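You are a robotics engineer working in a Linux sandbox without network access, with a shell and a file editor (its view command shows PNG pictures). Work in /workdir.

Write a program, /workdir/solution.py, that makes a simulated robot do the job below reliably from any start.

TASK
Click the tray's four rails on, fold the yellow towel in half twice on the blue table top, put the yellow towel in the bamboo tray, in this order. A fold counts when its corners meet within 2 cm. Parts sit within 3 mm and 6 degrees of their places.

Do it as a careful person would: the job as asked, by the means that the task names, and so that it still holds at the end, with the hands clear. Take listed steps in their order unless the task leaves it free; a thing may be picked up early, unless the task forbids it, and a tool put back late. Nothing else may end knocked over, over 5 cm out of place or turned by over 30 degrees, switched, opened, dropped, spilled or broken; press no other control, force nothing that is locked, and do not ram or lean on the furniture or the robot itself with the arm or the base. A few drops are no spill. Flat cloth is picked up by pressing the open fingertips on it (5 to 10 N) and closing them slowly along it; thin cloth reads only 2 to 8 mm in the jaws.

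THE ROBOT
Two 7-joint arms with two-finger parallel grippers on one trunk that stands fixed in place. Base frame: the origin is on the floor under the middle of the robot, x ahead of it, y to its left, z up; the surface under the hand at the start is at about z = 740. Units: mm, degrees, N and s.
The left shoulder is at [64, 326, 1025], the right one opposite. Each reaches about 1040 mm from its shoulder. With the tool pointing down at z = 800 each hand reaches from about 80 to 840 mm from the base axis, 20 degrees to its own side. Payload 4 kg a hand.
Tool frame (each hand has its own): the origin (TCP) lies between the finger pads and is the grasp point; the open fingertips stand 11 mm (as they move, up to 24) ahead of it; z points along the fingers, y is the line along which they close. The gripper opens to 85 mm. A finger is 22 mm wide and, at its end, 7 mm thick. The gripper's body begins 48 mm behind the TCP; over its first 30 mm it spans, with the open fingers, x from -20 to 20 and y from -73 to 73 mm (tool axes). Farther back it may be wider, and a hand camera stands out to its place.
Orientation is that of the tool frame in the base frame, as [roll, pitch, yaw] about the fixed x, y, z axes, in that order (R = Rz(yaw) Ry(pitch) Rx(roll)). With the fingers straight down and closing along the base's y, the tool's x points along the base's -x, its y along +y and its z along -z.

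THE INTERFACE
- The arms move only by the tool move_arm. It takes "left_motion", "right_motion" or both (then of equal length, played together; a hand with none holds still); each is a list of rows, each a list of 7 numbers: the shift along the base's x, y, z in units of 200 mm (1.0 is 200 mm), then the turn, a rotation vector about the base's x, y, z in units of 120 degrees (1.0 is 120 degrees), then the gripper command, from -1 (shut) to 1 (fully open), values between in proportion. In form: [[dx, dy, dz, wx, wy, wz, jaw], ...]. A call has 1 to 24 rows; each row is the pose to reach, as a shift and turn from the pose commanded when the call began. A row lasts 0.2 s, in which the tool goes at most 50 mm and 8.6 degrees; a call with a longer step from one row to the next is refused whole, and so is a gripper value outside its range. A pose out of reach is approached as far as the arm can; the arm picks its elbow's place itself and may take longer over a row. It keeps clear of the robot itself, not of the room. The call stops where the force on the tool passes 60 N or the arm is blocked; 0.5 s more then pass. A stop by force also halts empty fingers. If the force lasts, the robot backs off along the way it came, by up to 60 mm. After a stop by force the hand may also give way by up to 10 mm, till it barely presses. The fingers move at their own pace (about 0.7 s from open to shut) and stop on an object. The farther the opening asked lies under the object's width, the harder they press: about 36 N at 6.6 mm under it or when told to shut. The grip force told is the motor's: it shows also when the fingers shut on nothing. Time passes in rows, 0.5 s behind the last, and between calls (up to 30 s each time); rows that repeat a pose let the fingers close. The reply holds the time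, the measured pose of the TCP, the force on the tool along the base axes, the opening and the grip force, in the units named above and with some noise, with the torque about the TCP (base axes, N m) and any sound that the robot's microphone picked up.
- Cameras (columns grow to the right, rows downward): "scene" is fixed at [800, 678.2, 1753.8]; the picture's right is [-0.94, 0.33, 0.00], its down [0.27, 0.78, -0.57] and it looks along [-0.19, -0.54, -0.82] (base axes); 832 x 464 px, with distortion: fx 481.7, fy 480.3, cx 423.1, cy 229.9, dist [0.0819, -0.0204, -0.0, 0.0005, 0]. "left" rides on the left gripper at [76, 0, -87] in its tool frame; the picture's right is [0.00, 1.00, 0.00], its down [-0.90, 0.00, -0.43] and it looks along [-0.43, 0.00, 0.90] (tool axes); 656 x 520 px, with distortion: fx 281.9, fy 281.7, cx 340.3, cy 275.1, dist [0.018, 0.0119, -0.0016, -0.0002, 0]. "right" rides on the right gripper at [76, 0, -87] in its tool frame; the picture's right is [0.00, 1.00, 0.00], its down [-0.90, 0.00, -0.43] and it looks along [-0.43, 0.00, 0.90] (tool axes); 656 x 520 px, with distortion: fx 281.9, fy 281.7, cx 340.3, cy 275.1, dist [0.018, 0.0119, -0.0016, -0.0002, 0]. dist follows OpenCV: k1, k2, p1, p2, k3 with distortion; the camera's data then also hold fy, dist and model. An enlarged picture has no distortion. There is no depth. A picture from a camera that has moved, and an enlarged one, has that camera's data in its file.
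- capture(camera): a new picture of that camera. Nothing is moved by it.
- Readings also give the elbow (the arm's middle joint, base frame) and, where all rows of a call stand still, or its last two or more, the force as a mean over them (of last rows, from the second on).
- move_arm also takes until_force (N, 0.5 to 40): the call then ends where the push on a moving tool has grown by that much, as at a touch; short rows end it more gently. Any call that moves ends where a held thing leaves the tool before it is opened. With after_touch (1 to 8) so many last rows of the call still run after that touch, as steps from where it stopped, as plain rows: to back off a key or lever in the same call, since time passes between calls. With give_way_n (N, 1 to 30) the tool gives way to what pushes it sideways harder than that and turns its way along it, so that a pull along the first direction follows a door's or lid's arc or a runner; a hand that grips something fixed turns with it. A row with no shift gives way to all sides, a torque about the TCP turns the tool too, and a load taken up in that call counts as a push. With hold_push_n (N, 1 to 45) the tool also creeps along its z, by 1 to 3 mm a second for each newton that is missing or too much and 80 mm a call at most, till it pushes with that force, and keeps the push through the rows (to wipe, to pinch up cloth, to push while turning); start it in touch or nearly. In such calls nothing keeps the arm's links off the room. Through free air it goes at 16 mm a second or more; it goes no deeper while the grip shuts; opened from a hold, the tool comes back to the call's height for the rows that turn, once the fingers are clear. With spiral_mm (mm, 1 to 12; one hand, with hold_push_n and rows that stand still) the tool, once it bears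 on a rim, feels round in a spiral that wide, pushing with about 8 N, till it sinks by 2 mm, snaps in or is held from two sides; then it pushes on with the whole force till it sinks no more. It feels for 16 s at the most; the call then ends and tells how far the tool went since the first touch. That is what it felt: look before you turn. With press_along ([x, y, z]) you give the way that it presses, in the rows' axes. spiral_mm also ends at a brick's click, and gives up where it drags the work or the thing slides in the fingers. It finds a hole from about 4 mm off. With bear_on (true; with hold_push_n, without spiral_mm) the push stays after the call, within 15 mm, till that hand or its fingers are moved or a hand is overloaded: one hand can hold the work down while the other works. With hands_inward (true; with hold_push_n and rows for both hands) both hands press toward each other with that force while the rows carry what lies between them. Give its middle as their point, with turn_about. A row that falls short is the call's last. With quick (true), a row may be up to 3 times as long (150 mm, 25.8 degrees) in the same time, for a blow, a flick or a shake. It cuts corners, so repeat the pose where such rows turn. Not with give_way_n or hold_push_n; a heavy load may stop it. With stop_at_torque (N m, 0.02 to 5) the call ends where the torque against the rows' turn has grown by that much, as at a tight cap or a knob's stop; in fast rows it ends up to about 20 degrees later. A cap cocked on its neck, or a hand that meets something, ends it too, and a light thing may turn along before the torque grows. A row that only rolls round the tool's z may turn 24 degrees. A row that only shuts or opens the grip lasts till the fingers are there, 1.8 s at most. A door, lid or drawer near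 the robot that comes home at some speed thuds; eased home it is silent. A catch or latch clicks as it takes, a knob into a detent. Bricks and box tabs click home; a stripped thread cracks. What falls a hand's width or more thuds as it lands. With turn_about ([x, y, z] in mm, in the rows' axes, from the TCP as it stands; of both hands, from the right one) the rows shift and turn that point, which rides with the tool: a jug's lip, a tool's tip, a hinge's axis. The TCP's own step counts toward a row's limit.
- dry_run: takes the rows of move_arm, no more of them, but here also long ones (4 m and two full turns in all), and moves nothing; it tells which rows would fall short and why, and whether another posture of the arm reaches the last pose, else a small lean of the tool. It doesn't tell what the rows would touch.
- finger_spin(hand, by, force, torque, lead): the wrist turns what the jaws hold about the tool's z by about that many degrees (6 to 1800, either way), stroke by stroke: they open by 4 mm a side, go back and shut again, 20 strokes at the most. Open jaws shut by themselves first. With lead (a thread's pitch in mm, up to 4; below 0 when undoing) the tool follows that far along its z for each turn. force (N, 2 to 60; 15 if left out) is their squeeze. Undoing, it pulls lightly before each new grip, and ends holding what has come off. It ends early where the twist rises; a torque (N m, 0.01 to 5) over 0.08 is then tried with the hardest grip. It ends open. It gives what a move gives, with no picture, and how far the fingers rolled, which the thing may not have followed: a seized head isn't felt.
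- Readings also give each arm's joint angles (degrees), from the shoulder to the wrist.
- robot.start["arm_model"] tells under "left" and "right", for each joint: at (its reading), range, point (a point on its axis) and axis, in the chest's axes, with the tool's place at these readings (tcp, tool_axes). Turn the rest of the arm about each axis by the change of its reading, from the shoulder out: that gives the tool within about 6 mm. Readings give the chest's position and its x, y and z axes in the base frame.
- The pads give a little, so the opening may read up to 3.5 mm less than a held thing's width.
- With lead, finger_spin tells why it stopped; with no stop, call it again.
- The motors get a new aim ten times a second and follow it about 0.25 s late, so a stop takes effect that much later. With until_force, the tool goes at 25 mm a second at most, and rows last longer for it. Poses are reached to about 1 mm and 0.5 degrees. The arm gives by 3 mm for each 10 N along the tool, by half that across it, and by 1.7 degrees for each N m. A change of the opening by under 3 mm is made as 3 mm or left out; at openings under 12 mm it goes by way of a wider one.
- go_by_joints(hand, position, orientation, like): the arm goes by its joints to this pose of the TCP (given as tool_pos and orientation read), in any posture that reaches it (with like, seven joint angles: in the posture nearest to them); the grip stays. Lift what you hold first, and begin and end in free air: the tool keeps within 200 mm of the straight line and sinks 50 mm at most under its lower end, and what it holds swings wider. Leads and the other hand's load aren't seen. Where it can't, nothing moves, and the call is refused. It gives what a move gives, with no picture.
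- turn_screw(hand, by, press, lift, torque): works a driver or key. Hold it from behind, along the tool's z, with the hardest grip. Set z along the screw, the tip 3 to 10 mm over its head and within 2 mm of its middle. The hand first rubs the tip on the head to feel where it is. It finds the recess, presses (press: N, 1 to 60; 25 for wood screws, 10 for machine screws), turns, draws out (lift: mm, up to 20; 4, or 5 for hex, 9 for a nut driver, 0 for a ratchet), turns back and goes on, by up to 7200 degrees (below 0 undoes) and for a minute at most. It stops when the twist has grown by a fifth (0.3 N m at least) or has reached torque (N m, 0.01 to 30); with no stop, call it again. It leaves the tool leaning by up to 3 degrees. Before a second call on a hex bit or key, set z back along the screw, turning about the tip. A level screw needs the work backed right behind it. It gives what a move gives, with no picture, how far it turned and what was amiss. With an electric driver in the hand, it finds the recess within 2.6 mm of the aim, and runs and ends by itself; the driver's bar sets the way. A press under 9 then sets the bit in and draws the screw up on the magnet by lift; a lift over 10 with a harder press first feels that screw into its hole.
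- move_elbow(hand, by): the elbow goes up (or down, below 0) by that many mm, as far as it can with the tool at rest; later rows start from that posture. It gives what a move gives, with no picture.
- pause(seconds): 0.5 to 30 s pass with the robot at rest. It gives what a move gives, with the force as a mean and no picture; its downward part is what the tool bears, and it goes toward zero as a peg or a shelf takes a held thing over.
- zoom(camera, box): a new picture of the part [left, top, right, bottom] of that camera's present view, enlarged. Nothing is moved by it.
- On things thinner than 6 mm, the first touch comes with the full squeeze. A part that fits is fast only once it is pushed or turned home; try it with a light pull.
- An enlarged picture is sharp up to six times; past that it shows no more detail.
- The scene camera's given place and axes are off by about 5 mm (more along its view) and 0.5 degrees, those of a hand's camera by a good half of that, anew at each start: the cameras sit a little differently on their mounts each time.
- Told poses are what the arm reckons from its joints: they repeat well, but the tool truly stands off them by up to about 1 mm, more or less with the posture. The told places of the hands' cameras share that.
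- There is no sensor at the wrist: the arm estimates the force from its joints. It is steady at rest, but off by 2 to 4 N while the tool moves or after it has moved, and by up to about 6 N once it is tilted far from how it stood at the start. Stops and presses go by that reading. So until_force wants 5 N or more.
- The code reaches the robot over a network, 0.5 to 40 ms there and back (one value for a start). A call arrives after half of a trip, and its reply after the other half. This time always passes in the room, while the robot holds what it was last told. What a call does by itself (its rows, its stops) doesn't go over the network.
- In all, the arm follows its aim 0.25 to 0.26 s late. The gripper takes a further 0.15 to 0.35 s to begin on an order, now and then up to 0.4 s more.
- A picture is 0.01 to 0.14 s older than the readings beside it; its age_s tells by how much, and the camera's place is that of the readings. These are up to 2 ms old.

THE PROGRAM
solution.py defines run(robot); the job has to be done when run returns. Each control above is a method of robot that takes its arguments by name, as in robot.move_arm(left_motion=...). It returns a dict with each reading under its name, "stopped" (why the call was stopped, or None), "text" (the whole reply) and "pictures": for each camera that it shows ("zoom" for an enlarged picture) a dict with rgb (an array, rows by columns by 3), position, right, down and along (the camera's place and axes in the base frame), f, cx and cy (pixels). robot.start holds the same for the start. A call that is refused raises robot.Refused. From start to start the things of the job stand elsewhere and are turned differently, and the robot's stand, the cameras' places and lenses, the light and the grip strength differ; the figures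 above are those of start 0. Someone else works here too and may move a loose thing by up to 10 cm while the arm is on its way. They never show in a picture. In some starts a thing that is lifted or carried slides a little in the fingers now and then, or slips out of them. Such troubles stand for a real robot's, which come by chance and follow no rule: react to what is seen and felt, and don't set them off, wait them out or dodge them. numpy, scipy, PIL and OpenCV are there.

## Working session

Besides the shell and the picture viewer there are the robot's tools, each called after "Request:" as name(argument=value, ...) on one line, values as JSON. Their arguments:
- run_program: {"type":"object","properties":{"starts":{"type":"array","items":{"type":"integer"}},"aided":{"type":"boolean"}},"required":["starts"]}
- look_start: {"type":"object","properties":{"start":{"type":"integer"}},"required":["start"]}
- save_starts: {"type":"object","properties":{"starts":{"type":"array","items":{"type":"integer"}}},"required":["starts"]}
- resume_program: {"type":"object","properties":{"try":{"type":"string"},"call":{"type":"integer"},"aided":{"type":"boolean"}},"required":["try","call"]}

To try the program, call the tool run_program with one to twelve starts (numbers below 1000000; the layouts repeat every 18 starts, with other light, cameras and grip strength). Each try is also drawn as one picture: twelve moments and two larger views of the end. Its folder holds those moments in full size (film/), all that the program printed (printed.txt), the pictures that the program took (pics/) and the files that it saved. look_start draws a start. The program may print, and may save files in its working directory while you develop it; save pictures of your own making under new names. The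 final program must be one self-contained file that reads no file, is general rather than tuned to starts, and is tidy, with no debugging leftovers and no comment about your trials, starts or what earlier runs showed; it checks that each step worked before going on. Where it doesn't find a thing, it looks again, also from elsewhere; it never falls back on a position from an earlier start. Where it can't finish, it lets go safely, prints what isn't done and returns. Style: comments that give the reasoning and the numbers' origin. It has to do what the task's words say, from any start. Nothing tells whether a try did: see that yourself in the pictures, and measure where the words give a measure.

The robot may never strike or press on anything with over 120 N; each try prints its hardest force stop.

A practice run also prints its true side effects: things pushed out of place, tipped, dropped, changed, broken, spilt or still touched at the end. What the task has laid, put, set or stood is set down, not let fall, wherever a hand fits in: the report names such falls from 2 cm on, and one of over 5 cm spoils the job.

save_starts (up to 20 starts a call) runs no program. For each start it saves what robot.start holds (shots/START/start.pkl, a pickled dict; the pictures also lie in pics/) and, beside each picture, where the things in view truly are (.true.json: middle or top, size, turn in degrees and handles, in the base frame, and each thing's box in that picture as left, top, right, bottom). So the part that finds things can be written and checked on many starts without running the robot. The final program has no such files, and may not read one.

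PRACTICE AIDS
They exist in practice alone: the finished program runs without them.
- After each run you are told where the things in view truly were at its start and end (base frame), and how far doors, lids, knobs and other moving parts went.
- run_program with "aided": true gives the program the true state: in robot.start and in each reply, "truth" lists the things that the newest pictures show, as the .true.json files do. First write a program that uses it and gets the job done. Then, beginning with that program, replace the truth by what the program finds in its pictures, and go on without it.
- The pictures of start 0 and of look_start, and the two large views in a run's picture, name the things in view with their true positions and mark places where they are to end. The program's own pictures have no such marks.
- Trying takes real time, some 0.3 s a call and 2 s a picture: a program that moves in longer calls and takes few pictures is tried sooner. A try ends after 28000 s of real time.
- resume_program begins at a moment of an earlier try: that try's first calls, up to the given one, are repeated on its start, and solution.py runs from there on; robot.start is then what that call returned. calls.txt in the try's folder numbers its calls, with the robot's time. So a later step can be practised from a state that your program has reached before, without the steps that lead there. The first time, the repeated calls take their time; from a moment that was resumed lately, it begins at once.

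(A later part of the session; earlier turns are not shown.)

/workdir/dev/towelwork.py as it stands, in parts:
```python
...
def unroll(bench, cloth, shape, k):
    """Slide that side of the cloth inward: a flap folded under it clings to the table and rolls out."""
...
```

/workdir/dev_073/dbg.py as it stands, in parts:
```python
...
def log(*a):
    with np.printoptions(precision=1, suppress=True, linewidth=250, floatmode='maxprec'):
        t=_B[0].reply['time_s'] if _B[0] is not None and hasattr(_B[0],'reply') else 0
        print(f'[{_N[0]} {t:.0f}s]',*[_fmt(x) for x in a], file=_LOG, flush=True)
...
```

Request:
run_program(starts=[147,150,151,153,157,144,145,146,148,155,159,160], aided=true)

```text
start 147: the program ran to its end; ended at 533 s after 410 calls; force stops 3, the hardest at 65 N; side effects: none; picture: runs/074_start147/film.png
truly, at the start (base frame, mm): bamboo tray middle [583.0, -395.0, 758.0], turned -64.0 degrees; long tray rail middle [475.0, 307.0, 747.0], turned 85.0 degrees; long tray rail middle [472.0, 237.0, 747.0], turned 95.0 degrees; short tray rail middle [566.0, 83.0, 747.0], turned 173.0 degrees; short tray rail middle [612.0, 166.0, 747.0], turned -168.0 degrees; yellow towel middle [569.0, -91.0, 760.0], its own corners [[508.0, 9.0, 741.0], [505.0, -134.0, 741.0], [683.0, -153.0, 741.0], [629.0, 37.0, 741.0]], 22% lying open; blue table top top [621.0, -115.0, 740.0], turned 90.0 degrees; bamboo tray top [583.0, -395.0, 748.0], turned 116.0 degrees; cutlery divider middle [461.0, 460.0, 795.0], turned -90.0 degrees; cutlery holder middle [558.0, 460.0, 784.0], turned -90.0 degrees; cutlery divider middle [425.0, 460.0, 795.0], turned -90.0 degrees; divider packing middle [443.0, 460.0, 752.0], turned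 -90.0 degrees
truly, at the end (base frame, mm): bamboo tray middle [584.0, -395.0, 758.0], turned -64.0 degrees; long tray rail middle [537.0, -300.0, 779.0], turned 116.0 degrees; long tray rail middle [630.0, -491.0, 779.0], turned 116.0 degrees; short tray rail middle [712.0, -332.0, 779.0], turned -64.0 degrees; short tray rail middle [455.0, -458.0, 779.0], turned -64.0 degrees; yellow towel middle [618.0, 35.0, 741.0], its own corners [[392.0, -126.0, 741.0], [845.0, -117.0, 741.0], [838.0, 193.0, 741.0], [391.0, 187.0, 741.0]], 100% lying open; blue table top top [621.0, -115.0, 740.0], turned 90.0 degrees; bamboo tray top [584.0, -395.0, 748.0], turned 116.0 degrees
Trying again, because the right hand missed the rail
Trying again, because stopped in row 15 (right hand): the force on the tool passed its limit at 65 N (the readings are from after the stop) (hand on the other arm)
Trying again, because stopped in row 11 (left hand): the force on the tool passed its limit at 64 N (the readings are from after the stop) (hand on the other arm)
Trying again, because stopped in row 16 (right hand): the force on the tool passed its limit at 60 N (the readings are from after the stop)

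start 150: the program ran to its end; ended at 601 s after 450 calls; force stops 0; side effects: none; picture: runs/074_start150/film.png
truly, at the start (base frame, mm): bamboo tray middle [626.0, -293.0, 758.0], turned -28.0 degrees; long tray rail middle [453.0, 408.0, 753.0], turned -92.0 degrees; long tray rail middle [520.0, 298.0, 753.0], turned -101.0 degrees; short tray rail middle [525.0, 214.0, 747.0], turned 7.0 degrees; short tray rail middle [437.0, 31.0, 747.0], turned -98.0 degrees; yellow towel middle [569.0, 9.0, 760.0], its own corners [[508.0, 109.0, 741.0], [505.0, -34.0, 741.0], [683.0, -53.0, 741.0], [629.0, 137.0, 741.0]], 22% lying open; blue table top top [621.0, -15.0, 740.0], turned 90.0 degrees; bamboo tray top [626.0, -293.0, 748.0], turned 152.0 degrees
truly, at the end (base frame, mm): bamboo tray middle [600.0, -339.0, 758.0], turned -88.0 degrees; long tray rail middle [596.0, -233.0, 779.0], turned 92.0 degrees; long tray rail middle [604.0, -445.0, 779.0], turned -88.0 degrees; short tray rail middle [457.0, -344.0, 779.0], turned -88.0 degrees; short tray rail middle [743.0, -334.0, 779.0], turned -88.0 degrees; yellow towel middle [568.0, -17.0, 744.0], its own corners [[397.0, 118.0, 741.0], [426.0, -198.0, 741.0], [725.0, -147.0, 741.0], [709.0, 150.0, 741.0]], 68% lying open; blue table top top [621.0, -15.0, 740.0], turned 90.0 degrees; bamboo tray top [600.0, -339.0, 748.0], turned 92.0 degrees
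Trying again, because the jaws missed the rail

start 151: the program ran to its end; ended at 734 s after 577 calls; force stops 0; side effects: none; picture: runs/074_start151/film.png
truly, at the start (base frame, mm): bamboo tray middle [660.0, -311.0, 758.0], turned 83.0 degrees; long tray rail middle [577.0, 399.0, 747.0], turned 109.0 degrees; long tray rail middle [623.0, 313.0, 753.0], turned -92.0 degrees; short tray rail middle [718.0, 141.0, 747.0], turned -23.0 degrees; short tray rail middle [431.0, 84.0, 747.0], turned -107.0 degrees; yellow towel middle [619.0, -41.0, 760.0], its own corners [[558.0, 59.0, 741.0], [555.0, -84.0, 741.0], [733.0, -103.0, 741.0], [679.0, 87.0, 741.0]], 22% lying open; bamboo tray top [660.0, -311.0, 748.0], turned -97.0 degrees; cutlery divider middle [511.0, 510.0, 795.0], turned -90.0 degrees; cutlery divider middle [475.0, 510.0, 795.0], turned -90.0 degrees; cutlery holder middle [608.0, 510.0, 784.0], turned -90.0 degrees; divider packing middle [493.0, 510.0, 752.0], turned -90.0 degrees; drain bung middle [413.0, 510.0, 751.0], turned -90.0 degrees; glass prong middle [497.0, 595.0, 801.0], turned -90.0 degrees; glass prong middle [541.0, 595.0, 801.0], turned -90.0 degrees
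truly, at the end (base frame, mm): bamboo tray middle [499.0, -291.0, 758.0], turned 177.0 degrees; long tray rail middle [394.0, -285.0, 779.0], turned 177.0 degrees; long tray rail middle [605.0, -297.0, 779.0], turned -3.0 degrees; short tray rail middle [491.0, -434.0, 779.0], turned 177.0 degrees; short tray rail middle [508.0, -148.0, 779.0], turned 177.0 degrees; yellow towel middle [544.0, -257.0, 765.0], its own corners [[579.0, -387.0, 753.0], [584.0, -304.0, 778.0], [684.0, -257.0, 741.0], [544.0, -425.0, 751.0]], 30% lying open; blue table top top [670.0, -65.0, 740.0], turned 90.0 degrees; bamboo tray top [499.0, -291.0, 748.0], turned -3.0 degrees; cutlery divider middle [475.0, 510.0, 795.0], turned -90.0 degrees; cutlery divider middle [511.0, 510.0, 795.0], turned -90.0 degrees; drain bung middle [413.0, 510.0, 751.0], turned -90.0 degrees; divider packing middle [493.0, 510.0, 752.0], turned -90.0 degrees; glass prong middle [497.0, 595.0, 801.0], turned -90.0 degrees; glass prong middle [541.0, 595.0, 801.0], turned -90.0 degrees; cutlery holder middle [608.0, 510.0, 784.0], turned -90.0 degrees; glass prong middle [585.0, 595.0, 801.0], turned -90.0 degrees
Trying again, because stopped in row 3 (left hand): the held thing left the tool

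start 153: the program ran to its end; ended at 618 s after 466 calls; force stops 0; side effects: glass towel is still touched; picture: runs/074_start153/film.png
truly, at the start (base frame, mm): bamboo tray middle [503.0, -351.0, 758.0], turned 10.0 degrees; long tray rail middle [504.0, 406.0, 747.0], turned 133.0 degrees; long tray rail middle [407.0, 265.0, 753.0], turned -82.0 degrees; short tray rail middle [533.0, 175.0, 747.0], turned -145.0 degrees; short tray rail middle [322.0, 39.0, 747.0], turned 93.0 degrees; yellow towel middle [519.0, -41.0, 760.0], its own corners [[458.0, 59.0, 741.0], [455.0, -84.0, 741.0], [633.0, -103.0, 741.0], [579.0, 87.0, 741.0]], 22% lying open; blue table top top [571.0, -65.0, 740.0], turned 90.0 degrees; bamboo tray top [503.0, -351.0, 748.0], turned -170.0 degrees; cutlery holder middle [508.0, 510.0, 784.0], turned -90.0 degrees; cutlery divider middle [411.0, 510.0, 795.0], turned -90.0 degrees; cutlery divider middle [375.0, 510.0, 795.0], turned -90.0 degrees; divider packing middle [393.0, 510.0, 752.0], turned -90.0 degrees; glass prong middle [529.0, 595.0, 801.0], turned -90.0 degrees; glass prong middle [485.0, 595.0, 801.0], turned -90.0 degrees; glass prong middle [441.0, 595.0, 801.0], turned -90.0 degrees; drain bung middle [313.0, 510.0, 751.0], turned -90.0 degrees
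truly, at the end (base frame, mm): bamboo tray middle [502.0, -348.0, 758.0], turned 89.0 degrees; long tray rail middle [504.0, -242.0, 779.0], turned 89.0 degrees; long tray rail middle [499.0, -454.0, 779.0], turned -91.0 degrees; short tray rail middle [359.0, -345.0, 779.0], turned 89.0 degrees; short tray rail middle [645.0, -351.0, 779.0], turned 89.0 degrees; yellow towel middle [471.0, 133.0, 790.0], its own corners [[433.0, 32.0, 896.0], [414.0, -6.0, 883.0], [554.0, 20.0, 741.0], [543.0, 60.0, 741.0]], 25% lying open; blue table top top [571.0, -65.0, 740.0], turned 90.0 degrees; cutlery holder middle [508.0, 510.0, 784.0], turned -90.0 degrees; cutlery divider middle [411.0, 510.0, 795.0], turned -90.0 degrees; cutlery divider middle [375.0, 510.0, 795.0], turned -90.0 degrees; divider packing middle [393.0, 510.0, 752.0], turned -90.0 degrees; drain bung middle [313.0, 510.0, 751.0], turned -90.0 degrees; glass prong middle [485.0, 595.0, 801.0], turned -90.0 degrees; glass prong middle [529.0, 595.0, 801.0], turned -90.0 degrees; glass prong middle [441.0, 595.0, 801.0], turned -90.0 degrees; glass prong middle [397.0, 595.0, 801.0], turned -90.0 degrees

start 157: the program ran to its end; ended at 568 s after 449 calls; force stops 0; side effects: none; picture: runs/074_start157/film.png
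truly, at the start (base frame, mm): bamboo tray middle [532.0, -330.0, 758.0], turned -119.0 degrees; long tray rail middle [451.0, 316.0, 753.0], turned -79.0 degrees; long tray rail middle [489.0, 421.0, 747.0], turned -76.0 degrees; short tray rail middle [467.0, 174.0, 747.0], turned -77.0 degrees; short tray rail middle [358.0, 92.0, 747.0], turned -113.0 degrees; yellow towel middle [519.0, -41.0, 760.0], its own corners [[458.0, 59.0, 741.0], [455.0, -84.0, 741.0], [633.0, -103.0, 741.0], [579.0, 87.0, 741.0]], 22% lying open; blue table top top [570.0, -65.0, 740.0], turned 90.0 degrees; bamboo tray top [532.0, -330.0, 748.0], turned 61.0 degrees; cutlery divider middle [411.0, 510.0, 795.0], turned -90.0 degrees; cutlery holder middle [508.0, 510.0, 784.0], turned -90.0 degrees; cutlery divider middle [375.0, 510.0, 795.0], turned -90.0 degrees; divider packing middle [393.0, 510.0, 752.0], turned -90.0 degrees; drain bung middle [313.0, 510.0, 751.0], turned -90.0 degrees; glass prong middle [485.0, 595.0, 801.0], turned -90.0 degrees; glass prong middle [529.0, 595.0, 801.0], turned -90.0 degrees; glass prong middle [441.0, 595.0, 801.0], turned -90.0 degrees
truly, at the end (base frame, mm): bamboo tray middle [449.0, -293.0, 758.0], turned -179.0 degrees; long tray rail middle [555.0, -290.0, 779.0], turned -179.0 degrees; long tray rail middle [343.0, -295.0, 779.0], turned 1.0 degrees; short tray rail middle [446.0, -150.0, 779.0], turned 1.0 degrees; short tray rail middle [453.0, -436.0, 779.0], turned 1.0 degrees; yellow towel middle [525.0, 92.0, 747.0], its own corners [[575.0, -27.0, 741.0], [540.0, -23.0, 743.0], [549.0, -42.0, 741.0], [478.0, -39.0, 746.0]], 29% lying open; blue table top top [570.0, -65.0, 740.0], turned 90.0 degrees; bamboo tray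 top [449.0, -293.0, 748.0], turned 1.0 degrees; cutlery holder middle [508.0, 510.0, 784.0], turned -90.0 degrees; cutlery divider middle [411.0, 510.0, 795.0], turned -90.0 degrees; divider packing middle [393.0, 510.0, 752.0], turned -90.0 degrees; cutlery divider middle [375.0, 510.0, 795.0], turned -90.0 degrees; drain bung middle [313.0, 510.0, 751.0], turned -90.0 degrees; glass prong middle [529.0, 595.0, 801.0], turned -90.0 degrees; glass prong middle [485.0, 595.0, 801.0], turned -90.0 degrees; glass prong middle [441.0, 595.0, 801.0], turned -90.0 degrees

start 144: the program ran to its end; ended at 686 s after 527 calls; force stops 0; side effects: none; picture: runs/074_start144/film.png
truly, at the start (base frame, mm): bamboo tray middle [610.0, -247.0, 758.0], turned 133.0 degrees; long tray rail middle [459.0, 405.0, 747.0], turned 127.0 degrees; long tray rail middle [460.0, 184.0, 747.0], turned -9.0 degrees; short tray rail middle [704.0, 421.0, 747.0], turned 152.0 degrees; short tray rail middle [584.0, 247.0, 747.0], turned -49.0 degrees; yellow towel middle [619.0, 59.0, 760.0], its own corners [[558.0, 159.0, 741.0], [555.0, 16.0, 741.0], [733.0, -3.0, 741.0], [678.0, 187.0, 741.0]], 22% lying open; bamboo tray top [610.0, -247.0, 748.0], turned -47.0 degrees; cutlery divider middle [475.0, 610.0, 795.0], turned -90.0 degrees; cutlery divider middle [511.0, 610.0, 795.0], turned -90.0 degrees; divider packing middle [493.0, 610.0, 752.0], turned -90.0 degrees; cutlery holder middle [608.0, 610.0, 784.0], turned -90.0 degrees
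truly, at the end (base frame, mm): bamboo tray middle [484.0, -292.0, 758.0], turned 180.0 degrees; long tray rail middle [378.0, -291.0, 779.0], turned 180.0 degrees; long tray rail middle [590.0, -293.0, 779.0], turned 179.0 degrees; short tray rail middle [483.0, -435.0, 779.0], turned -1.0 degrees; short tray rail middle [485.0, -149.0, 779.0], turned 0.0 degrees; yellow towel middle [482.0, -281.0, 753.0], its own corners [[566.0, -380.0, 754.0], [563.0, -386.0, 753.0], [560.0, -389.0, 750.0], [559.0, -383.0, 749.0]], 25% lying open; blue table top top [670.0, 35.0, 740.0], turned 90.0 degrees; bamboo tray top [484.0, -292.0, 748.0], turned 0.0 degrees; cutlery divider middle [475.0, 610.0, 795.0], turned -90.0 degrees; cutlery divider middle [511.0, 610.0, 795.0], turned -90.0 degrees; drain bung middle [413.0, 610.0, 751.0], turned -90.0 degrees; divider packing middle [493.0, 610.0, 752.0], turned -90.0 degrees; cutlery holder middle [608.0, 610.0, 784.0], turned -90.0 degrees
Trying again, because stopped in row 11 (left hand): the held thing left the tool

start 145: the program ran to its end; ended at 781 s after 629 calls; force stops 0; side effects: none; picture: runs/074_start145/film.png
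truly, at the start (base frame, mm): bamboo tray middle [571.0, -422.0, 758.0], turned -16.0 degrees; long tray rail middle [525.0, 433.0, 747.0], turned -75.0 degrees; long tray rail middle [463.0, 143.0, 747.0], turned 92.0 degrees; short tray rail middle [420.0, 289.0, 747.0], turned 59.0 degrees; short tray rail middle [595.0, 272.0, 747.0], turned 4.0 degrees; yellow towel middle [569.0, 9.0, 760.0], its own corners [[508.0, 109.0, 741.0], [505.0, -34.0, 741.0], [683.0, -53.0, 741.0], [629.0, 137.0, 741.0]], 22% lying open; blue table top top [621.0, -15.0, 740.0], turned 90.0 degrees; bamboo tray top [571.0, -422.0, 748.0], turned 164.0 degrees; cutlery divider middle [461.0, 560.0, 795.0], turned -90.0 degrees; cutlery divider middle [425.0, 560.0, 795.0], turned -90.0 degrees; cutlery holder middle [558.0, 560.0, 784.0], turned -90.0 degrees; divider packing middle [443.0, 560.0, 752.0], turned -90.0 degrees
truly, at the end (base frame, mm): bamboo tray middle [452.0, -295.0, 758.0], turned -2.0 degrees; long tray rail middle [558.0, -298.0, 779.0], turned 178.0 degrees; long tray rail middle [346.0, -292.0, 779.0], turned 178.0 degrees; short tray rail middle [448.0, -438.0, 779.0], turned -2.0 degrees; short tray rail middle [456.0, -152.0, 779.0], turned -2.0 degrees; yellow towel middle [480.0, -299.0, 758.0], its own corners [[518.0, -397.0, 755.0], [516.0, -409.0, 754.0], [501.0, -432.0, 749.0], [489.0, -384.0, 757.0]], 22% lying open; blue table top top [621.0, -15.0, 740.0], turned 90.0 degrees; bamboo tray top [452.0, -295.0, 748.0], turned 178.0 degrees; cutlery divider middle [425.0, 560.0, 795.0], turned -90.0 degrees; cutlery divider middle [461.0, 560.0, 795.0], turned -90.0 degrees; drain bung middle [363.0, 560.0, 751.0], turned -90.0 degrees;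 divider packing middle [443.0, 560.0, 752.0], turned -90.0 degrees; cutlery holder middle [558.0, 560.0, 784.0], turned -90.0 degrees
Trying again, because stopped in row 4 (right hand): the held thing left the tool
Trying again, because stopped in row 3 (left hand): the held thing left the tool

start 146: the program ran to its end; ended at 549 s after 425 calls; force stops 0; side effects: glass towel is still touched; picture: runs/074_start146/film.png
truly, at the start (base frame, mm): bamboo tray middle [658.0, -403.0, 758.0], turned -31.0 degrees; long tray rail middle [519.0, 318.0, 747.0], turned 91.0 degrees; long tray rail middle [629.0, 225.0, 753.0], turned -116.0 degrees; short tray rail middle [720.0, 97.0, 747.0], turned -152.0 degrees; short tray rail middle [451.0, -65.0, 747.0], turned -96.0 degrees; yellow towel middle [657.0, -98.0, 760.0], its own corners [[625.0, 14.0, 741.0], [577.0, -127.0, 749.0], [754.0, -172.0, 742.0], [769.0, -8.0, 751.0]], 21% lying open; bamboo tray top [658.0, -403.0, 748.0], turned 149.0 degrees; cutlery divider middle [511.0, 460.0, 795.0], turned -90.0 degrees; cutlery divider middle [475.0, 460.0, 795.0], turned -90.0 degrees; cutlery holder middle [608.0, 460.0, 784.0], turned -90.0 degrees; divider packing middle [493.0, 460.0, 752.0], turned -90.0 degrees; drain bung middle [413.0, 460.0, 751.0], turned -90.0 degrees; glass prong middle [497.0, 545.0, 801.0], turned -90.0 degrees; glass prong middle [541.0, 545.0, 801.0], turned -90.0 degrees; glass prong middle [585.0, 545.0, 801.0], turned -90.0 degrees; glass prong middle [629.0, 545.0, 801.0], turned -90.0 degrees
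truly, at the end (base frame, mm): bamboo tray middle [610.0, -343.0, 758.0], turned -85.0 degrees; long tray rail middle [618.0, -449.0, 779.0], turned 95.0 degrees; long tray rail middle [601.0, -237.0, 779.0], turned -85.0 degrees; short tray rail middle [467.0, -355.0, 779.0], turned -85.0 degrees; short tray rail middle [752.0, -331.0, 779.0], turned -85.0 degrees; yellow towel middle [547.0, 111.0, 750.0], its own corners [[460.0, -65.0, 746.0], [453.0, -52.0, 742.0], [434.0, 265.0, 741.0], [429.0, 251.0, 741.0]], 47% lying open; blue table top top [671.0, -115.0, 740.0], turned 90.0 degrees; bamboo tray top [610.0, -343.0, 748.0], turned 95.0 degrees
Trying again, because stopped in row 3 (left hand): the held thing left the tool

start 148: the program ran to its end; ended at 540 s after 421 calls; force stops 0; side effects: none; picture: runs/074_start148/film.png
truly, at the start (base frame, mm): bamboo tray middle [512.0, -312.0, 758.0], turned 3.0 degrees; long tray rail middle [483.0, 394.0, 747.0], turned 107.0 degrees; long tray rail middle [533.0, 244.0, 753.0], turned -112.0 degrees; short tray rail middle [371.0, 232.0, 747.0], turned 120.0 degrees; short tray rail middle [347.0, 37.0, 747.0], turned 144.0 degrees; yellow towel middle [583.0, -53.0, 760.0], its own corners [[569.0, 58.0, 741.0], [505.0, -73.0, 746.0], [659.0, -181.0, 741.0], [694.0, 24.0, 748.0]], 21% lying open; bamboo tray top [512.0, -312.0, 748.0], turned -177.0 degrees; cutlery divider middle [411.0, 510.0, 795.0], turned -90.0 degrees; cutlery holder middle [508.0, 510.0, 784.0], turned -90.0 degrees; cutlery divider middle [375.0, 510.0, 795.0], turned -90.0 degrees; divider packing middle [393.0, 510.0, 752.0], turned -90.0 degrees; glass prong middle [485.0, 595.0, 801.0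], turned -90.0 degrees; glass prong middle [529.0, 595.0, 801.0], turned -90.0 degrees; glass prong middle [441.0, 595.0, 801.0], turned -90.0 degrees; drain bung middle [313.0, 510.0, 751.0], turned -90.0 degrees
truly, at the end (base frame, mm): bamboo tray middle [513.0, -344.0, 758.0], turned 90.0 degrees; long tray rail middle [514.0, -238.0, 779.0], turned 90.0 degrees; long tray rail middle [512.0, -450.0, 779.0], turned -91.0 degrees; short tray rail middle [370.0, -343.0, 779.0], turned 89.0 degrees; short tray rail middle [656.0, -345.0, 779.0], turned 90.0 degrees; yellow towel middle [548.0, 82.0, 745.0], its own corners [[388.0, 257.0, 741.0], [396.0, -75.0, 741.0], [708.0, -77.0, 741.0], [689.0, 246.0, 741.0]], 74% lying open; blue table top top [571.0, -65.0, 740.0], turned 90.0 degrees; bamboo tray top [513.0, -344.0, 748.0], turned -90.0 degrees

start 155: the program ran to its end; ended at 534 s after 369 calls; force stops 0; side effects: none; picture: runs/074_start155/film.png
truly, at the start (base frame, mm): bamboo tray middle [520.0, -415.0, 758.0], turned -2.0 degrees; long tray rail middle [541.0, 249.0, 747.0], turned -80.0 degrees; long tray rail middle [360.0, 151.0, 747.0], turned 20.0 degrees; short tray rail middle [346.0, -116.0, 747.0], turned 114.0 degrees; short tray rail middle [521.0, 133.0, 747.0], turned -135.0 degrees; yellow towel middle [561.0, -128.0, 758.0], its own corners [[501.0, -35.0, 741.0], [494.0, -181.0, 744.0], [658.0, -221.0, 742.0], [645.0, -12.0, 746.0]], 22% lying open; blue table top top [571.0, -165.0, 740.0], turned 90.0 degrees; bamboo tray top [520.0, -415.0, 748.0], turned 178.0 degrees; cutlery divider middle [411.0, 410.0, 795.0], turned -90.0 degrees; cutlery divider middle [375.0, 410.0, 795.0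], turned -90.0 degrees; cutlery holder middle [508.0, 410.0, 784.0], turned -90.0 degrees
truly, at the end (base frame, mm): bamboo tray middle [451.0, -293.0, 758.0], turned -1.0 degrees; long tray rail middle [345.0, -290.0, 779.0], turned -1.0 degrees; long tray rail middle [557.0, -295.0, 779.0], turned -1.0 degrees; short tray rail middle [448.0, -435.0, 779.0], turned -2.0 degrees; short tray rail middle [454.0, -150.0, 779.0], turned -1.0 degrees; yellow towel middle [478.0, -306.0, 756.0], its own corners [[526.0, -398.0, 774.0], [545.0, -400.0, 767.0], [536.0, -431.0, 768.0], [521.0, -429.0, 756.0]], 24% lying open; blue table top top [571.0, -165.0, 740.0], turned 90.0 degrees; bamboo tray top [451.0, -293.0, 748.0], turned 179.0 degrees; cutlery divider middle [411.0, 410.0, 795.0], turned -90.0 degrees; cutlery divider middle [375.0, 410.0, 795.0], turned -90.0 degrees; cutlery holder middle [508.0, 410.0, 784.0], turned -90.0 degrees; divider packing middle [393.0, 410.0, 752.0], turned -90.0 degrees; drain bung middle [313.0, 410.0, 751.0], turned -90.0 degrees

start 159: the program ran to its end; ended at 720 s after 530 calls; force stops 0; side effects: none; picture: runs/074_start159/film.png
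truly, at the start (base frame, mm): bamboo tray middle [524.0, -247.0, 758.0], turned 92.0 degrees; long tray rail middle [506.0, 391.0, 747.0], turned -102.0 degrees; long tray rail middle [583.0, 234.0, 747.0], turned -113.0 degrees; short tray rail middle [299.0, 360.0, 747.0], turned -133.0 degrees; short tray rail middle [311.0, 122.0, 747.0], turned 54.0 degrees; yellow towel middle [469.0, 9.0, 760.0], its own corners [[408.0, 109.0, 741.0], [405.0, -34.0, 741.0], [583.0, -53.0, 741.0], [529.0, 137.0, 741.0]], 22% lying open; blue table top top [520.0, -15.0, 740.0], turned 90.0 degrees; bamboo tray top [524.0, -247.0, 748.0], turned -88.0 degrees; cutlery holder middle [458.0, 560.0, 784.0], turned -90.0 degrees; cutlery divider middle [361.0, 560.0, 795.0], turned -90.0 degrees; cutlery divider middle [325.0, 560.0, 795.0], turned -90.0 degrees; glass prong middle [479.0, 645.0, 801.0], turned -90.0 degrees; divider packing middle [343.0, 560.0, 752.0], turned -90.0 degrees; glass prong middle [435.0, 645.0, 801.0], turned -90.0 degrees; glass prong middle [391.0, 645.0, 801.0], turned -90.0 degrees; glass prong middle [347.0, 645.0, 801.0], turned -90.0 degrees
truly, at the end (base frame, mm): bamboo tray middle [455.0, -291.0, 758.0], turned 178.0 degrees; long tray rail middle [561.0, -294.0, 779.0], turned 178.0 degrees; long tray rail middle [349.0, -288.0, 779.0], turned 178.0 degrees; short tray rail middle [451.0, -434.0, 779.0], turned 178.0 degrees; short tray rail middle [459.0, -148.0, 779.0], turned 178.0 degrees; yellow towel middle [513.0, -265.0, 771.0], its own corners [[523.0, -395.0, 766.0], [589.0, -295.0, 803.0], [591.0, -253.0, 741.0], [592.0, -392.0, 778.0]], 28% lying open; blue table top top [520.0, -15.0, 740.0], turned 90.0 degrees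; bamboo tray top [455.0, -291.0, 748.0], turned -2.0 degrees; cutlery divider middle [361.0, 560.0, 795.0], turned -90.0 degrees; cutlery divider middle [325.0, 560.0, 795.0], turned -90.0 degrees; cutlery holder middle [458.0, 560.0, 784.0], turned -90.0 degrees; divider packing middle [343.0, 560.0, 752.0], turned -90.0 degrees; glass prong middle [391.0, 645.0, 801.0], turned -90.0 degrees; glass prong middle [435.0, 645.0, 801.0], turned -90.0 degrees; glass prong middle [347.0, 645.0, 801.0], turned -90.0 degrees; drain bung middle [263.0, 560.0, 751.0], turned -90.0 degrees

start 160: the program ran to its end; ended at 632 s after 483 calls; force stops 0; side effects: none; picture: runs/074_start160/film.png
truly, at the start (base frame, mm): bamboo tray middle [559.0, -289.0, 758.0], turned -170.0 degrees; long tray rail middle [568.0, 462.0, 747.0], turned 51.0 degrees; long tray rail middle [594.0, 332.0, 747.0], turned -82.0 degrees; short tray rail middle [625.0, 254.0, 747.0], turned -175.0 degrees; short tray rail middle [521.0, 112.0, 747.0], turned -116.0 degrees; yellow towel middle [729.0, -12.0, 759.0], its own corners [[663.0, 98.0, 741.0], [650.0, -60.0, 741.0], [835.0, -84.0, 744.0], [811.0, 103.0, 741.0]], 25% lying open; bamboo tray top [559.0, -289.0, 748.0], turned 10.0 degrees
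truly, at the end (base frame, mm): bamboo tray middle [536.0, -289.0, 758.0], turned -180.0 degrees; long tray rail middle [430.0, -290.0, 779.0], turned 1.0 degrees; long tray rail middle [642.0, -288.0, 779.0], turned 0.0 degrees; short tray rail middle [534.0, -146.0, 779.0], turned 0.0 degrees; short tray rail middle [537.0, -432.0, 779.0], turned 0.0 degrees; yellow towel middle [540.0, -287.0, 753.0], its own corners [[610.0, -397.0, 753.0], [612.0, -395.0, 752.0], [611.0, -399.0, 751.0], [611.0, -389.0, 749.0]], 24% lying open; blue table top top [721.0, -15.0, 740.0], turned 90.0 degrees; bamboo tray top [536.0, -289.0, 748.0], turned 0.0 degrees; cutlery divider middle [525.0, 560.0, 795.0], turned -90.0 degrees; drain bung middle [463.0, 560.0, 751.0], turned -90.0 degrees; cutlery divider middle [561.0, 560.0, 795.0], turned -90.0 degrees; divider packing middle [543.0, 560.0, 752.0], turned -90.0 degrees; glass prong middle [547.0, 645.0, 801.0], turned -90.0 degrees; glass prong middle [591.0, 645.0, 801.0], turned -90.0 degrees; cutlery holder middle [658.0, 560.0, 784.0], turned -90.0 degrees; glass prong middle [635.0, 645.0, 801.0], turned -90.0 degrees
Trying again, because the jaws missed the rail
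```

```bash
cd /workdir; python3 dev/an4.py 074 | cut -c1-170; cat > dev/sp.sh <<'E'
for d in /workdir/runs/$1_*; do echo ${d##*start} $(sed -n '/RAILS DONE/,/SPREAD/p' $d/log.txt | grep -E " see |unroll|free_corner|PRINT|RAILS|SPREAD" | sed -E 's/.*RAILS DONE ([0-9]+).*/L\1/; s/.* see ([0-9.]+) .*/\1/; s/.*< unroll.* side ([0-9]).*/U\1/; s/.*< free_corner True.*/T/; s/.*< free_corner False.*//; s/.*PRINT.*/!/; s/.*SPREAD.*/S/' | tr '\n' ' '); done
E
sh dev/sp.sh 074
```

```text
start144  0 {}
   438s] SPREAD [435.1 317.8 440.8 308.4] [5.7 5.3 8.1 5.7] 16.7
  F1 (0.88 0.00)  (5.50 -3.50) (0.89 -4.50)  (3.50 0.50) (0.90 -6.00)  (1.50 0.50)
     P1 ( 16   8) P2 ( 11  -7) [325.2 227.9 315.1 226.8] [4.2 2.9 2.9 4.2] 2.90
  ir P1 (  5   2) P2 (  4  -1) [320.3 226.3 320.1 226.5] [2.5 3.6 4.4 4.4] 3.18 top  770 752 w5.90 85.2 w3.70 2.50
  FOLD2  MAX 23  P2t (  0  16) P1t (  6  -4) P1b (  2  -7)  [160.8 239.2 169.3 225.3] [4.9 5.6 5.6 2.9] 0.20 w11.5 8.10
  STOWED MAX 12  P2t (  6   1) P1t (  9  -6) P1b (  3  -3)  [222.3 147.9 217.8 162. ] [10.1 10.7  5.2 16.6] [ 478.2
start145  1 {'sdeep': 68.0, 'sspan': 48.0, 'slean': 0.0}
   557s] SPREAD [437.1 317.4 453.7 306.5] [7.5 6.3 8.6 4.9] 20.5
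  F1 (0.88 0.00)  (3.50 -4.50) (0.88 -4.00)  (3.50 -1.50) (0.88 -6.50)  (5.50 -1.50)
     P1 (  8  -2) P2 (  5  -8) [322.6 228.3 320.4 224.6] [3.5 2.6 7.8 7.8] 8.85
  ir P1 (  6  -5) P2 (  2  -5) [320.  224.4 322.6 226.3] [3.2 2.7 6.4 6.4] 8.07 top  756 752 w2.80 85.2 w2.80 2.40
  FOLD2  MAX 33  P2t (  0  23) P1t ( 16  -6) P1b (  4  -7)  [162.6 238.4 170.7 224.1] [6.4 7.8 7.8 4.6] 2.45 w3.20 6.40
  STOWED MAX 50  P2t ( 48  12) P1t ( 35 -17) P1b ( 23 -15)  [266.9 140.  228.  140.1] [35.2 21.7  9.4 35.2] [ 479.5
start146  2 {}
   443s] SPREAD [452.2 313.4 452.2 313.9] [4.  4.  4.9 4.9] 4.29
  F1 (0.88 0.00)  (-1.50 1.50)
     P1 (  9 -10) P2 ( 12 -16) [321.5 225.6 321.  225.6] [3.5 4.  9.9 9.9] 8.52
  ir P1 (  5 -12) P2 ( -5 -14) [317.3 225.  328.5 225.4] [2.3 7.6 7.6 4.4] 4.47 top  762 754 w4.50 84.8
  ! t where it should be") <run_path>.Mishap: a corner of the towel is not where it should be 
  FAILED <run_path>.Mishap: a corner of the towel is not where it should be
start147  3 {'sdeep': 68.0, 'sspan': 48.0, 'slean': 0.0}
  ! ol passed its limit at 65 N (the readings are from after the stop) (hand on the other arm)
  ! ol passed its limit at 64 N (the readings are from after the stop) (hand on the other arm)
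  ! nd): the force on the tool passed its limit at 60 N (the readings are from after the stop)
  FAILED <run_path>.Stuck: the towel would not lie flat
      C,S=spread(A); log('SPREAD',S.lengths,S.faults,S.skew)
start148  4 {}
  FAILED <run_path>.Stuck: the towel would not lie flat
      C,S=spread(A); log('SPREAD',S.lengths,S.faults,S.skew)
start150  6 {}
  FAILED <run_path>.Stuck: the towel would not lie flat
      C,S=spread(A); log('SPREAD',S.lengths,S.faults,S.skew)
start151  7 {'sdeep': 68.0, 'sspan': 48.0, 'slean': 0.0}
   503s] SPREAD [451.2 313.1 444.7 311. ] [5.7 5.7 8.6 5.7] 3.97
  F1 (0.88 0.00)  (7.50 5.50) (0.91 -1.00)  (2.50 -5.50) (0.91 -5.00)  (1.50 1.50)
     P1 (  9  -3) P2 (  8  -2) [322.  226.4 318.9 225.8] [3.8 3.8 6.7 6.7] 9.03
  ir P1 (  2  -3) P2 (  4  -2) [318.1 224.3 321.  224.6] [2.4 2.8 5.  4.7] 8.14 top  756 750 w7.80 85.1 w3.70 1.90
  FOLD2  MAX 166  P2t (-48  57) P1t (-36  66) P1b ( 46 159)  [165.4 239.1 209.8 249.2] [ 6.8  7.6 57.3 57.3] 15.9 w5.20 5.20
  STOWED MAX 219  P2t (-168 140) P1t (-130 105) P1b (-47 100)  [253.6 201.2 205.9 239.9] [93.3 14.4 10.4 93.3] [ 559.9
start153  9 {'sdeep': 68.0, 'sspan': 48.0, 'slean': 0.0}
   468s] SPREAD [453.3 309.8 450.2 312.7] [5.  4.  5.3 5. ] 4.23
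  F1 (0.88 0.00)  (10.5 -63.5) (0.75 -30.0)  (15.5 -28.5) (0.75 -30.0)  (16.5 -25.5)
     P1 ( 18  -2) P2 ( 23 -12) [286.  237.4 326.  242.7] [26.1  3.1 26.2 26.2] 31.5
  ir P1 ( 37  -2) P2 ( 28  -4) [275.2 239.6 337.5 248.3] [14.2  3.7 19.4 19.4] 48.4 top  773 770 w6.90 85.3 w6.40 2.40
  ! t where it should be") <run_path>.Mishap: a corner of the towel is not where it should be 
  FAILED <run_path>.Mishap: a corner of the towel is not where it should be
start155  11 {'sdeep': 68.0, 'sspan': 48.0, 'slean': 0.0}
   324s] SPREAD [449.4 305.4 450.9 312.5] [4.9 3.4 4.9 4.9] 6.79
  F1 (0.88 0.00)  (-2.50 -1.50)
     P1 ( 20  -4) P2 (  3  -8) [318.6 224.3 312.4 226.7] [3.7 6.4 6.4 6.2] 1.56
  ir P1 (  4  -5) P2 ( -8  -6) [316.3 224.3 320.  227. ] [2.6 4.9 3.6 3.1] 2.14 top  758 755 w8.80 85.0 w5.60 2.40
  FOLD2  MAX 21  P2t ( -7  15) P1t (  5   4) P1b ( -3   6)  [163.1 234.7 170.6 223.4] [4.3 7.1 7.1 5.7] 3.04 w2.40 8.40
  STOWED MAX 39  P2t (  2  15) P1t ( 33  10) P1b ( 31  -9)  [263.4 112.4 241.4 150.8] [23.5 10.5 23.1 23.5] [ 479.1
start157  13 {'sdeep': 68.0, 'sspan': 48.0, 'slean': 0.0}
   389s] SPREAD [450.1 312.3 444.6 310.4] [8.6 4.1 8.4 8.6] 6.14
  F1 (0.88 0.00)  (6.50 -3.50) (0.89 -5.00)  (-1.50 -0.50)
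     P1 ( 13   5) P2 ( 11 -10) [324.5 227.2 316.9 226. ] [4.8 3.4 6.  6. ] 4.47
  ir P1 (  6  -1) P2 (  3  -2) [319.  226.9 321.3 226.5] [2.9 4.3 5.5 5.5] 4.15 top  772 752 w6.80 85.2 w3.20 2.40
  FOLD2  MAX 98  P2t (-27  66) P1t ( 25 -17) P1b ( 13  16)  [167.2 248.8 191.3 254.7] [45.2  7.7 27.2 45.2] 30.9
  !      raise Mishap("the towel has been moved") <run_path>.Mishap: the towel has been moved 
  ?STOWED
  FAILED <run_path>.Mishap: the towel has been moved
  ?STOWED
start159  15 {'sdeep': 68.0, 'sspan': 48.0, 'slean': 0.0}
   499s] SPREAD [455.2 317.8 452.3 310. ] [4.8 5.4 6.9 3.9] 5.71
  F1 (0.88 0.00)  (6.50 -1.50) (0.89 -4.00)  (0.50 -0.50)
     P1 (  2   3) P2 ( 12   4) [323.6 229.9 321.3 224.6] [3.2 9.3 9.3 3.2] 4.21
  ir P1 (  0   4) P2 (  6   3) [321.1 227.  323.5 225.3] [2.8 7.  7.  2.8] 2.07 top  753 752 w6.70 85.1 w4.40 2.20
  FOLD2  MAX 17  P2t (  0  16) P1t (  2   4) P1b ( -6   1)  [155.7 234.7 174.3 234.9] [3.3 9.3 9.3 3.8] 2.28 w4.10 3.00
  STOWED MAX 159  P2t (-139  -1) P1t (-142  68) P1b (-42   2)  [245.1 198.1 215.4 163. ] [29.8 12.2  4.8 14.9] [ 504.8
start160  16 {}
   417s] SPREAD [452.8 313.6 441.4 308.5] [3.7 4.1 4.1 4.3] 10.9
  F1 (0.88 0.00)  (1.50 -0.50)
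     P1 (  1  12) P2 ( 13  -3) [318.7 228.3 311.3 223.1] [3.5 6.3 6.3 3.5] 6.12
  ir P1 ( -2   2) P2 ( 11   0) [316.4 225.4 317.7 225.7] [2.9 5.1 5.  4.6] 1.85 top  759 755 w7.90 85.1 w4.40 2.40
  FOLD2  MAX 12  P2t (  8   9) P1t (  4   1) P1b (  1   0)  [151.4 234.1 170.  227.8] [4.9 6.6 6.6 5.8] 0.09 w6.80 8.40
  STOWED MAX 10  P2t ( 10   0) P1t (  2   1) P1b (  4  -1)  [229.1 154.9 221.2 152.7] [ 8.9  8.9 10.5 10.5] [ 535.9
144 L0 0.23 0.41 0.57 0.84 0.93 0.95 T 0.91 U3 0.75 0.98 S
145 L1 0.23 0.46 0.59 0.85 0.93 0.95 T 0.91 U2 0.81 0.97 0.98 U1 0.77 0.99 S
146 L2 0.22 0.40 0.57 0.63 0.57 0.69 0.90 1.01 S
147 L3 0.22 0.34 0.34 ! 0.34 0.46 0.52 ! 0.51 0.53 ! 0.53 0.54 0.64 0.55 0.68 0.77 S
148 L4 0.22 0.40 0.93 0.98 U1 0.76 0.99 1.00 U0 0.79 0.88 1.00 1.01 U2 0.67 1.01 1.01 U3 S
150 L6 0.23 0.47 0.64 0.83 0.84 T 0.83 U3 0.63 0.91 0.92 T 0.90 U3 0.68 0.95 0.96 T 0.94 U1 S
151 L7 0.22 0.42 0.66 0.65 0.75 0.91 0.92 T 0.87 U3 0.72 0.99 S
153 L9 0.23 0.55 0.92 0.92 T 0.90 U3 0.73 0.97 0.98 T 0.93 U2 0.81 1.00 S
155 L11 0.23 0.51 0.99 S
157 L13 0.23 0.56 0.91 0.92 T 0.92 U3 0.75 0.99 S
159 L15 0.23 0.63 0.89 0.90 T 0.87 U2 0.76 0.92 0.95 U1 0.74 0.95 1.01 S
160 L16 0.25 0.44 0.46 0.58 0.68 0.95 0.99 S
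```

```bash
cd /workdir; for s in 146 151 157; do echo == $s; sed -n '/IRON1/,/FOLD2\|MISHAP/p' runs/074_start$s/log.txt | cut -c1-210; done; ls runs/074_start151/pics | tail -40 | tr '\n' ' '
```

```text
== 146
[414 530s] IRON1 [317.3 225.  328.5 225.4] [2.3 7.6 7.6 4.4] 4.47
[421 540s]   pinched [[461,-65,4],[454,-53,1],[434,265,1],[429,251,1]] (14 319 15 318 331 305) w 4.50 84.8 tips [[645,2,2],[399,-400,257]] top 25
[421 540s]    corners ([671.7 -33.3])
[425 549s] MISHAP    File "solution.py", line 1431, in take_side     held = scoop(bench, "right", corner, angle(along), inward, holds["right"].depth)   File "solution.py", line 1414, in scoop     seen = find_co
== 151
[479 610s] IRON1 [318.1 224.3 321.  224.6] [2.4 2.8 5.  4.7] 8.14
[486 621s]   pinched [[435,-49,2],[431,-46,1],[423,271,1],[427,269,3]] (5 317 5 318 320 315) w 7.80 85.1 tips [[620,3,2],[400,-399,255]] top 25
[486 621s]    corners ([645.4 -34.4])
[490 631s]    guess [420.  -43.5] seen [450.8 -55.6]
[491 631s]   under [[455,-57,2],[451,-54,1],[434,261,1],[438,259,3]] (5 315 5 316 319 313) w 3.70 69.9 tips [[609,7,72],[520,-28,32]] top 97
[495 637s]   scooped [[442,-21,10],[438,-21,1],[434,261,1],[438,259,3]] (10 282 5 280 282 280) w 3.70 1.90 tips [[609,7,72],[468,-15,7]] top 96
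[498 643s]   carried [[637,-93,312],[703,-6,140],[645,23,1],[654,-44,14]] (204 153 69 302 332 140) w 3.70 1.50 tips [[714,73,307],[648,-68,317]] top 332
[505 654s]    corners ([645.6 184.9] [556.4   1.3])
[509 658s] TRIAL 0.90 crease (152.5 181.5)
[510 658s]   at C [[502,29,36],[479,122,2],[610,28,1],[540,4,6]] (102 161 74 54 114 133) w 3.70 1.50 tips [[576,197,35],[514,53,38]] top 60
[513 662s]   open [[532,16,19],[483,130,2],[607,21,1],[535,2,8]] (125 165 75 18 77 138) w 44.4 24.1 tips [[625,175,9],[531,43,23]] top 40
[517 664s]   off [[532,16,17],[482,130,2],[607,21,1],[535,2,8]] (125 166 75 17 77 139) w 44.4 24.1 tips [[626,175,88],[559,18,73]] top 40
[525 670s] see 0.30 [[532,16,757],[482,130,742],[607,21,741],[535,2,748]] (125 166 75 17 77 139) 0.29 780
[525 670s] FOLD2 [165.4 239.1 209.8 249.2] [ 6.8  7.6 57.3 57.3] 15.9
== 157
[385 483s] IRON1 [319.  226.9 321.3 226.5] [2.9 4.3 5.5 5.5] 4.15
[392 494s]   pinched [[440,-37,2],[435,-36,1],[424,281,2],[427,279,4]] (5 317 4 316 318 315) w 6.80 85.2 tips [[621,15,2],[400,-399,256]] top 21
[392 494s]    corners ([646.3 -22. ])
[396 504s]    guess [420.4 -31.2] seen [447.8 -44.3]
[397 504s]   under [[453,-46,2],[448,-44,1],[434,271,2],[437,270,4]] (5 315 4 316 318 314) w 3.20 70.4 tips [[610,19,73],[521,-17,32]] top 93
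[401 510s]   scooped [[440,-42,28],[434,-9,8],[435,270,2],[438,269,4]] (39 279 4 312 313 278) w 3.20 2.40 tips [[610,19,73],[465,-3,8]] top 93
[404 515s]   carried [[641,-103,354],[641,-103,314],[671,-65,10],[635,-97,50]] (40 308 63 304 347 264) w 3.20 2.40 tips [[715,71,307],[647,-74,317]] top 358
[411 526s]    corners ([626.6 149.3] [562.5 -33.3])
[415 530s] TRIAL 0.90 crease (169.5 197.5)
[416 530s]   at C [[538,-16,63],[513,-11,33],[561,-34,1],[490,-40,7]] (39 62 72 78 69 45) w 3.20 2.40 tips [[564,176,35],[519,17,38]] top 64
[419 533s]   open [[565,-22,41],[535,-21,15],[549,-42,1],[478,-39,7]] (40 29 71 95 47 60) w 43.6 24.4 tips [[613,153,8],[535,10,24]] top 44
[423 535s]   off [[575,-27,1],[540,-23,3],[549,-42,1],[478,-39,6]] (35 21 71 98 30 64) w 43.6 24.4 tips [[613,153,89],[567,-16,72]] top 31
[428 539s] see 0.30 [[575,-27,741],[540,-23,743],[549,-42,741],[478,-39,746]] (35 21 71 98 30 64) 0.29 771
[428 539s] FOLD2 [167.2 248.8 191.3 254.7] [45.2  7.7 27.2 45.2] 30.9
554_left.json 554_left.png 555_right.json 555_right.png 558_right.json 558_right.png 561_right.json 561_right.png 564_right.json 564_right.png 575_right.json 575_right.png 578_right.json 578_right.png 581_left.json 581_left.png 582_right.json 582_right.png 587_scene.json 587_scene.png 589_scene.json 589_scene.png 600_scene.json 600_scene.png 602_scene.json 602_scene.png 603_left.json 603_left.png 604_right.json 604_right.png 606_scene.json 606_scene.png 607_left.json 607_left.png 608_right.json 608_right.png 611_right.json 611_right.png 614_right.json 614_right.png 
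```

```bash
cd /workdir; ls runs/074_start157/pics | sed 's/\..*//' | uniq | tail -32 | tr '\n' ' '; echo; ls runs/074_start146/pics | sed 's/\..*//' | uniq | tail -5| tr '\n' ' ';echo;  ls runs/074_start151/pics | sed 's/\..*//' | uniq | tail -50 | head -22| tr '\n' ' '; for r in 071 073 074; do for d in runs/${r}_*; do sed -n '/FOLD1/,/FOLD2/p' $d/log.txt | grep -E "guess|under" | head -2 | cut -d' ' -f3- | cut -c1-200 | sed -E 's/\([0-9 ]+\)//' | tr '\n' ' ' | sed "s/^/${d#runs\/} /;s/$/\n/"; done; done
```

```text
381_right 384_right 388_right 393_scene 401_right 406_scene 414_right 418_scene 423_right 426_left 430_scene 434_right 435_scene 439_scene 442_scene 448_left 449_right 452_left 453_right 454_scene 457_scene 458_left 459_right 461_scene 462_left 463_right 466_right 469_right 480_right 484_right 487_left 488_right 
446_scene 451_right 454_left 458_scene 462_right 
464_scene 467_scene 468_left 469_right 471_scene 472_left 473_right 476_right 480_right 485_scene 493_right 498_scene 506_right 510_scene 515_right 518_left 522_scene 526_right 527_scene 531_scene 534_scene 540_left 071_start100    guess [423.4 -27.6] seen [437.2 -23.5]   under [[435,-23,1],[450,-34,3],[430,280,1],[451,291,1]]  w 4.40 69.7 tips [[604,15,62],[515,-15,32]] top 85 
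071_start101    guess [411.6 -28.2] seen [428.2 -33.4]   under [[426,-24,8],[428,-36,2],[418,278,1],[429,282,1]]  w 4.40 69.3 tips [[584,11,62],[494,-20,33]] top 82 
071_start104    guess [434.9 -23.2] seen [449.9 -27.1]   under [[456,-19,5],[450,-28,1],[419,287,1],[437,288,2]]  w 2.90 72.0 tips [[611,25,62],[521,-12,32]] top 92 
071_start106    guess [469.3 -31. ] seen [483.7 -38.7]   under [[483,-34,3],[484,-39,1],[473,274,1],[487,284,1]]  w 7.50 70.4 tips [[652,12,60],[561,-20,33]] top 77 
071_start107    guess [438.3 -36.3] seen [452.9 -40.4]   under [[449,-30,2],[454,-40,2],[433,274,1],[450,284,2]]  w 8.80 70.4 tips [[612,12,62],[522,-25,32]] top 88 
071_start108    guess [435.3 -33.1] seen [457.5 -37.5]   under [[455,-33,3],[459,-38,2],[435,274,3],[450,280,2]]  w 4.30 70.0 tips [[617,16,62],[528,-20,32]] top 85 
071_start110    guess [448.4  -4.8] seen [461.5 -10. ]   under [[461,-4,3],[463,-10,1],[437,306,1],[442,304,3]]  w 7.10 72.0 tips [[624,46,62],[536,10,32]] top 86 
071_start96    guess [435.2 -23. ] seen [450.1 -24.6]   under [[443,-15,1],[457,-28,3],[430,284,10],[450,297,1]]  w 4.50 71.5 tips [[610,30,61],[522,-9,33]] top 85 
071_start97    guess [405.9 -17.6] seen [420.9 -27.4]   under [[456,-19,5],[419,-26,2],[426,287,1],[445,289,2]]  w 9.40 71.6 tips [[588,12,61],[497,-14,32]] top 79 
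071_start98    guess [430.6 -21.9] seen [452.7 -27.5]   under [[443,-17,10],[453,-28,2],[427,285,2],[444,296,2]]  w 7.20 71.6 tips [[610,25,61],[521,-10,33]] top 80 
071_start99    guess [433.9 -23.1] seen [448.6 -28.2]   under [[445,-21,5],[449,-30,2],[431,284,9],[442,292,3]]  w 8.00 71.5 tips [[613,22,61],[524,-10,33]] top 79 
073_start131    guess [415.8 -26. ] seen [427.8 -21.7]   under [[428,-25,1],[459,-34,4],[415,278,1],[420,288,1]]  w 4.70 72.0 tips [[601,27,72],[512,-11,32]] top 93 
073_start136    guess [425.3 -21.6] seen [446.7 -22.2]   under [[448,-26,5],[461,-29,4],[431,285,1],[437,288,2]]  w 4.30 71.9 tips [[605,25,73],[515,-9,32]] top 95 
073_start137    guess [437.7 -27.3] seen [465.  -35.2]   under [[462,-27,6],[467,-37,2],[450,276,1],[453,281,1]]  w 5.50 69.0 tips [[623,18,71],[534,-15,32]] top 93 
073_start138    guess [444.   -1.8] seen [466.7  -2.3]   under [[480,-6,3],[468,-6,4],[427,308,1],[431,306,8]]  w 4.00 71.6 tips [[632,54,71],[545,15,33]] top 92 
074_start144    guess [426.9 -32.1] seen [452.1 -46.8]   under [[458,-45,4],[452,-47,2],[434,271,1],[438,270,3]]  w 3.70 70.4 tips [[616,21,72],[526,-18,33]] top 95 
074_start145    guess [428.6 -36.5] seen [454.1 -45.7]   under [[465,-50,2],[454,-47,1],[438,271,1],[439,266,3]]  w 2.80 70.4 tips [[618,19,73],[530,-21,33]] top 91 
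074_start151    guess [420.  -43.5] seen [450.8 -55.6]   under [[455,-57,2],[451,-54,1],[434,261,1],[438,259,3]]  w 3.70 69.9 tips [[609,7,72],[520,-28,32]] top 97 
074_start153    guess [446.7 -71.7] seen [476.1 -58.3]   under [[520,-52,4],[476,-59,2],[453,253,7],[481,249,3]]  w 6.40 69.2 tips [[633,42,72],[559,-29,32]] top 98 
074_start155    guess [446.1 -58. ] seen [466.9 -63.3]   under [[477,-67,8],[467,-61,3],[446,250,1],[438,244,2]]  w 5.60 72.1 tips [[633,5,71],[546,-38,33]] top 87 
074_start157    guess [420.4 -31.2] seen [447.8 -44.3]   under [[453,-46,2],[448,-44,1],[434,271,2],[437,270,4]]  w 3.20 70.4 tips [[610,19,73],[521,-17,32]] top 93 
074_start159    guess [430.  -29.2] seen [450.7 -44.6]   under [[454,-40,3],[451,-43,1],[442,275,1],[449,278,2]]  w 4.40 70.3 tips [[620,14,71],[530,-18,32]] top 89 
074_start160    guess [466.8 -30.4] seen [487.2 -42. ]   under [[490,-37,3],[489,-39,1],[472,277,1],[484,277,2]]  w 6.40 70.4 tips [[653,16,73],[563,-18,32]] top 92 
```

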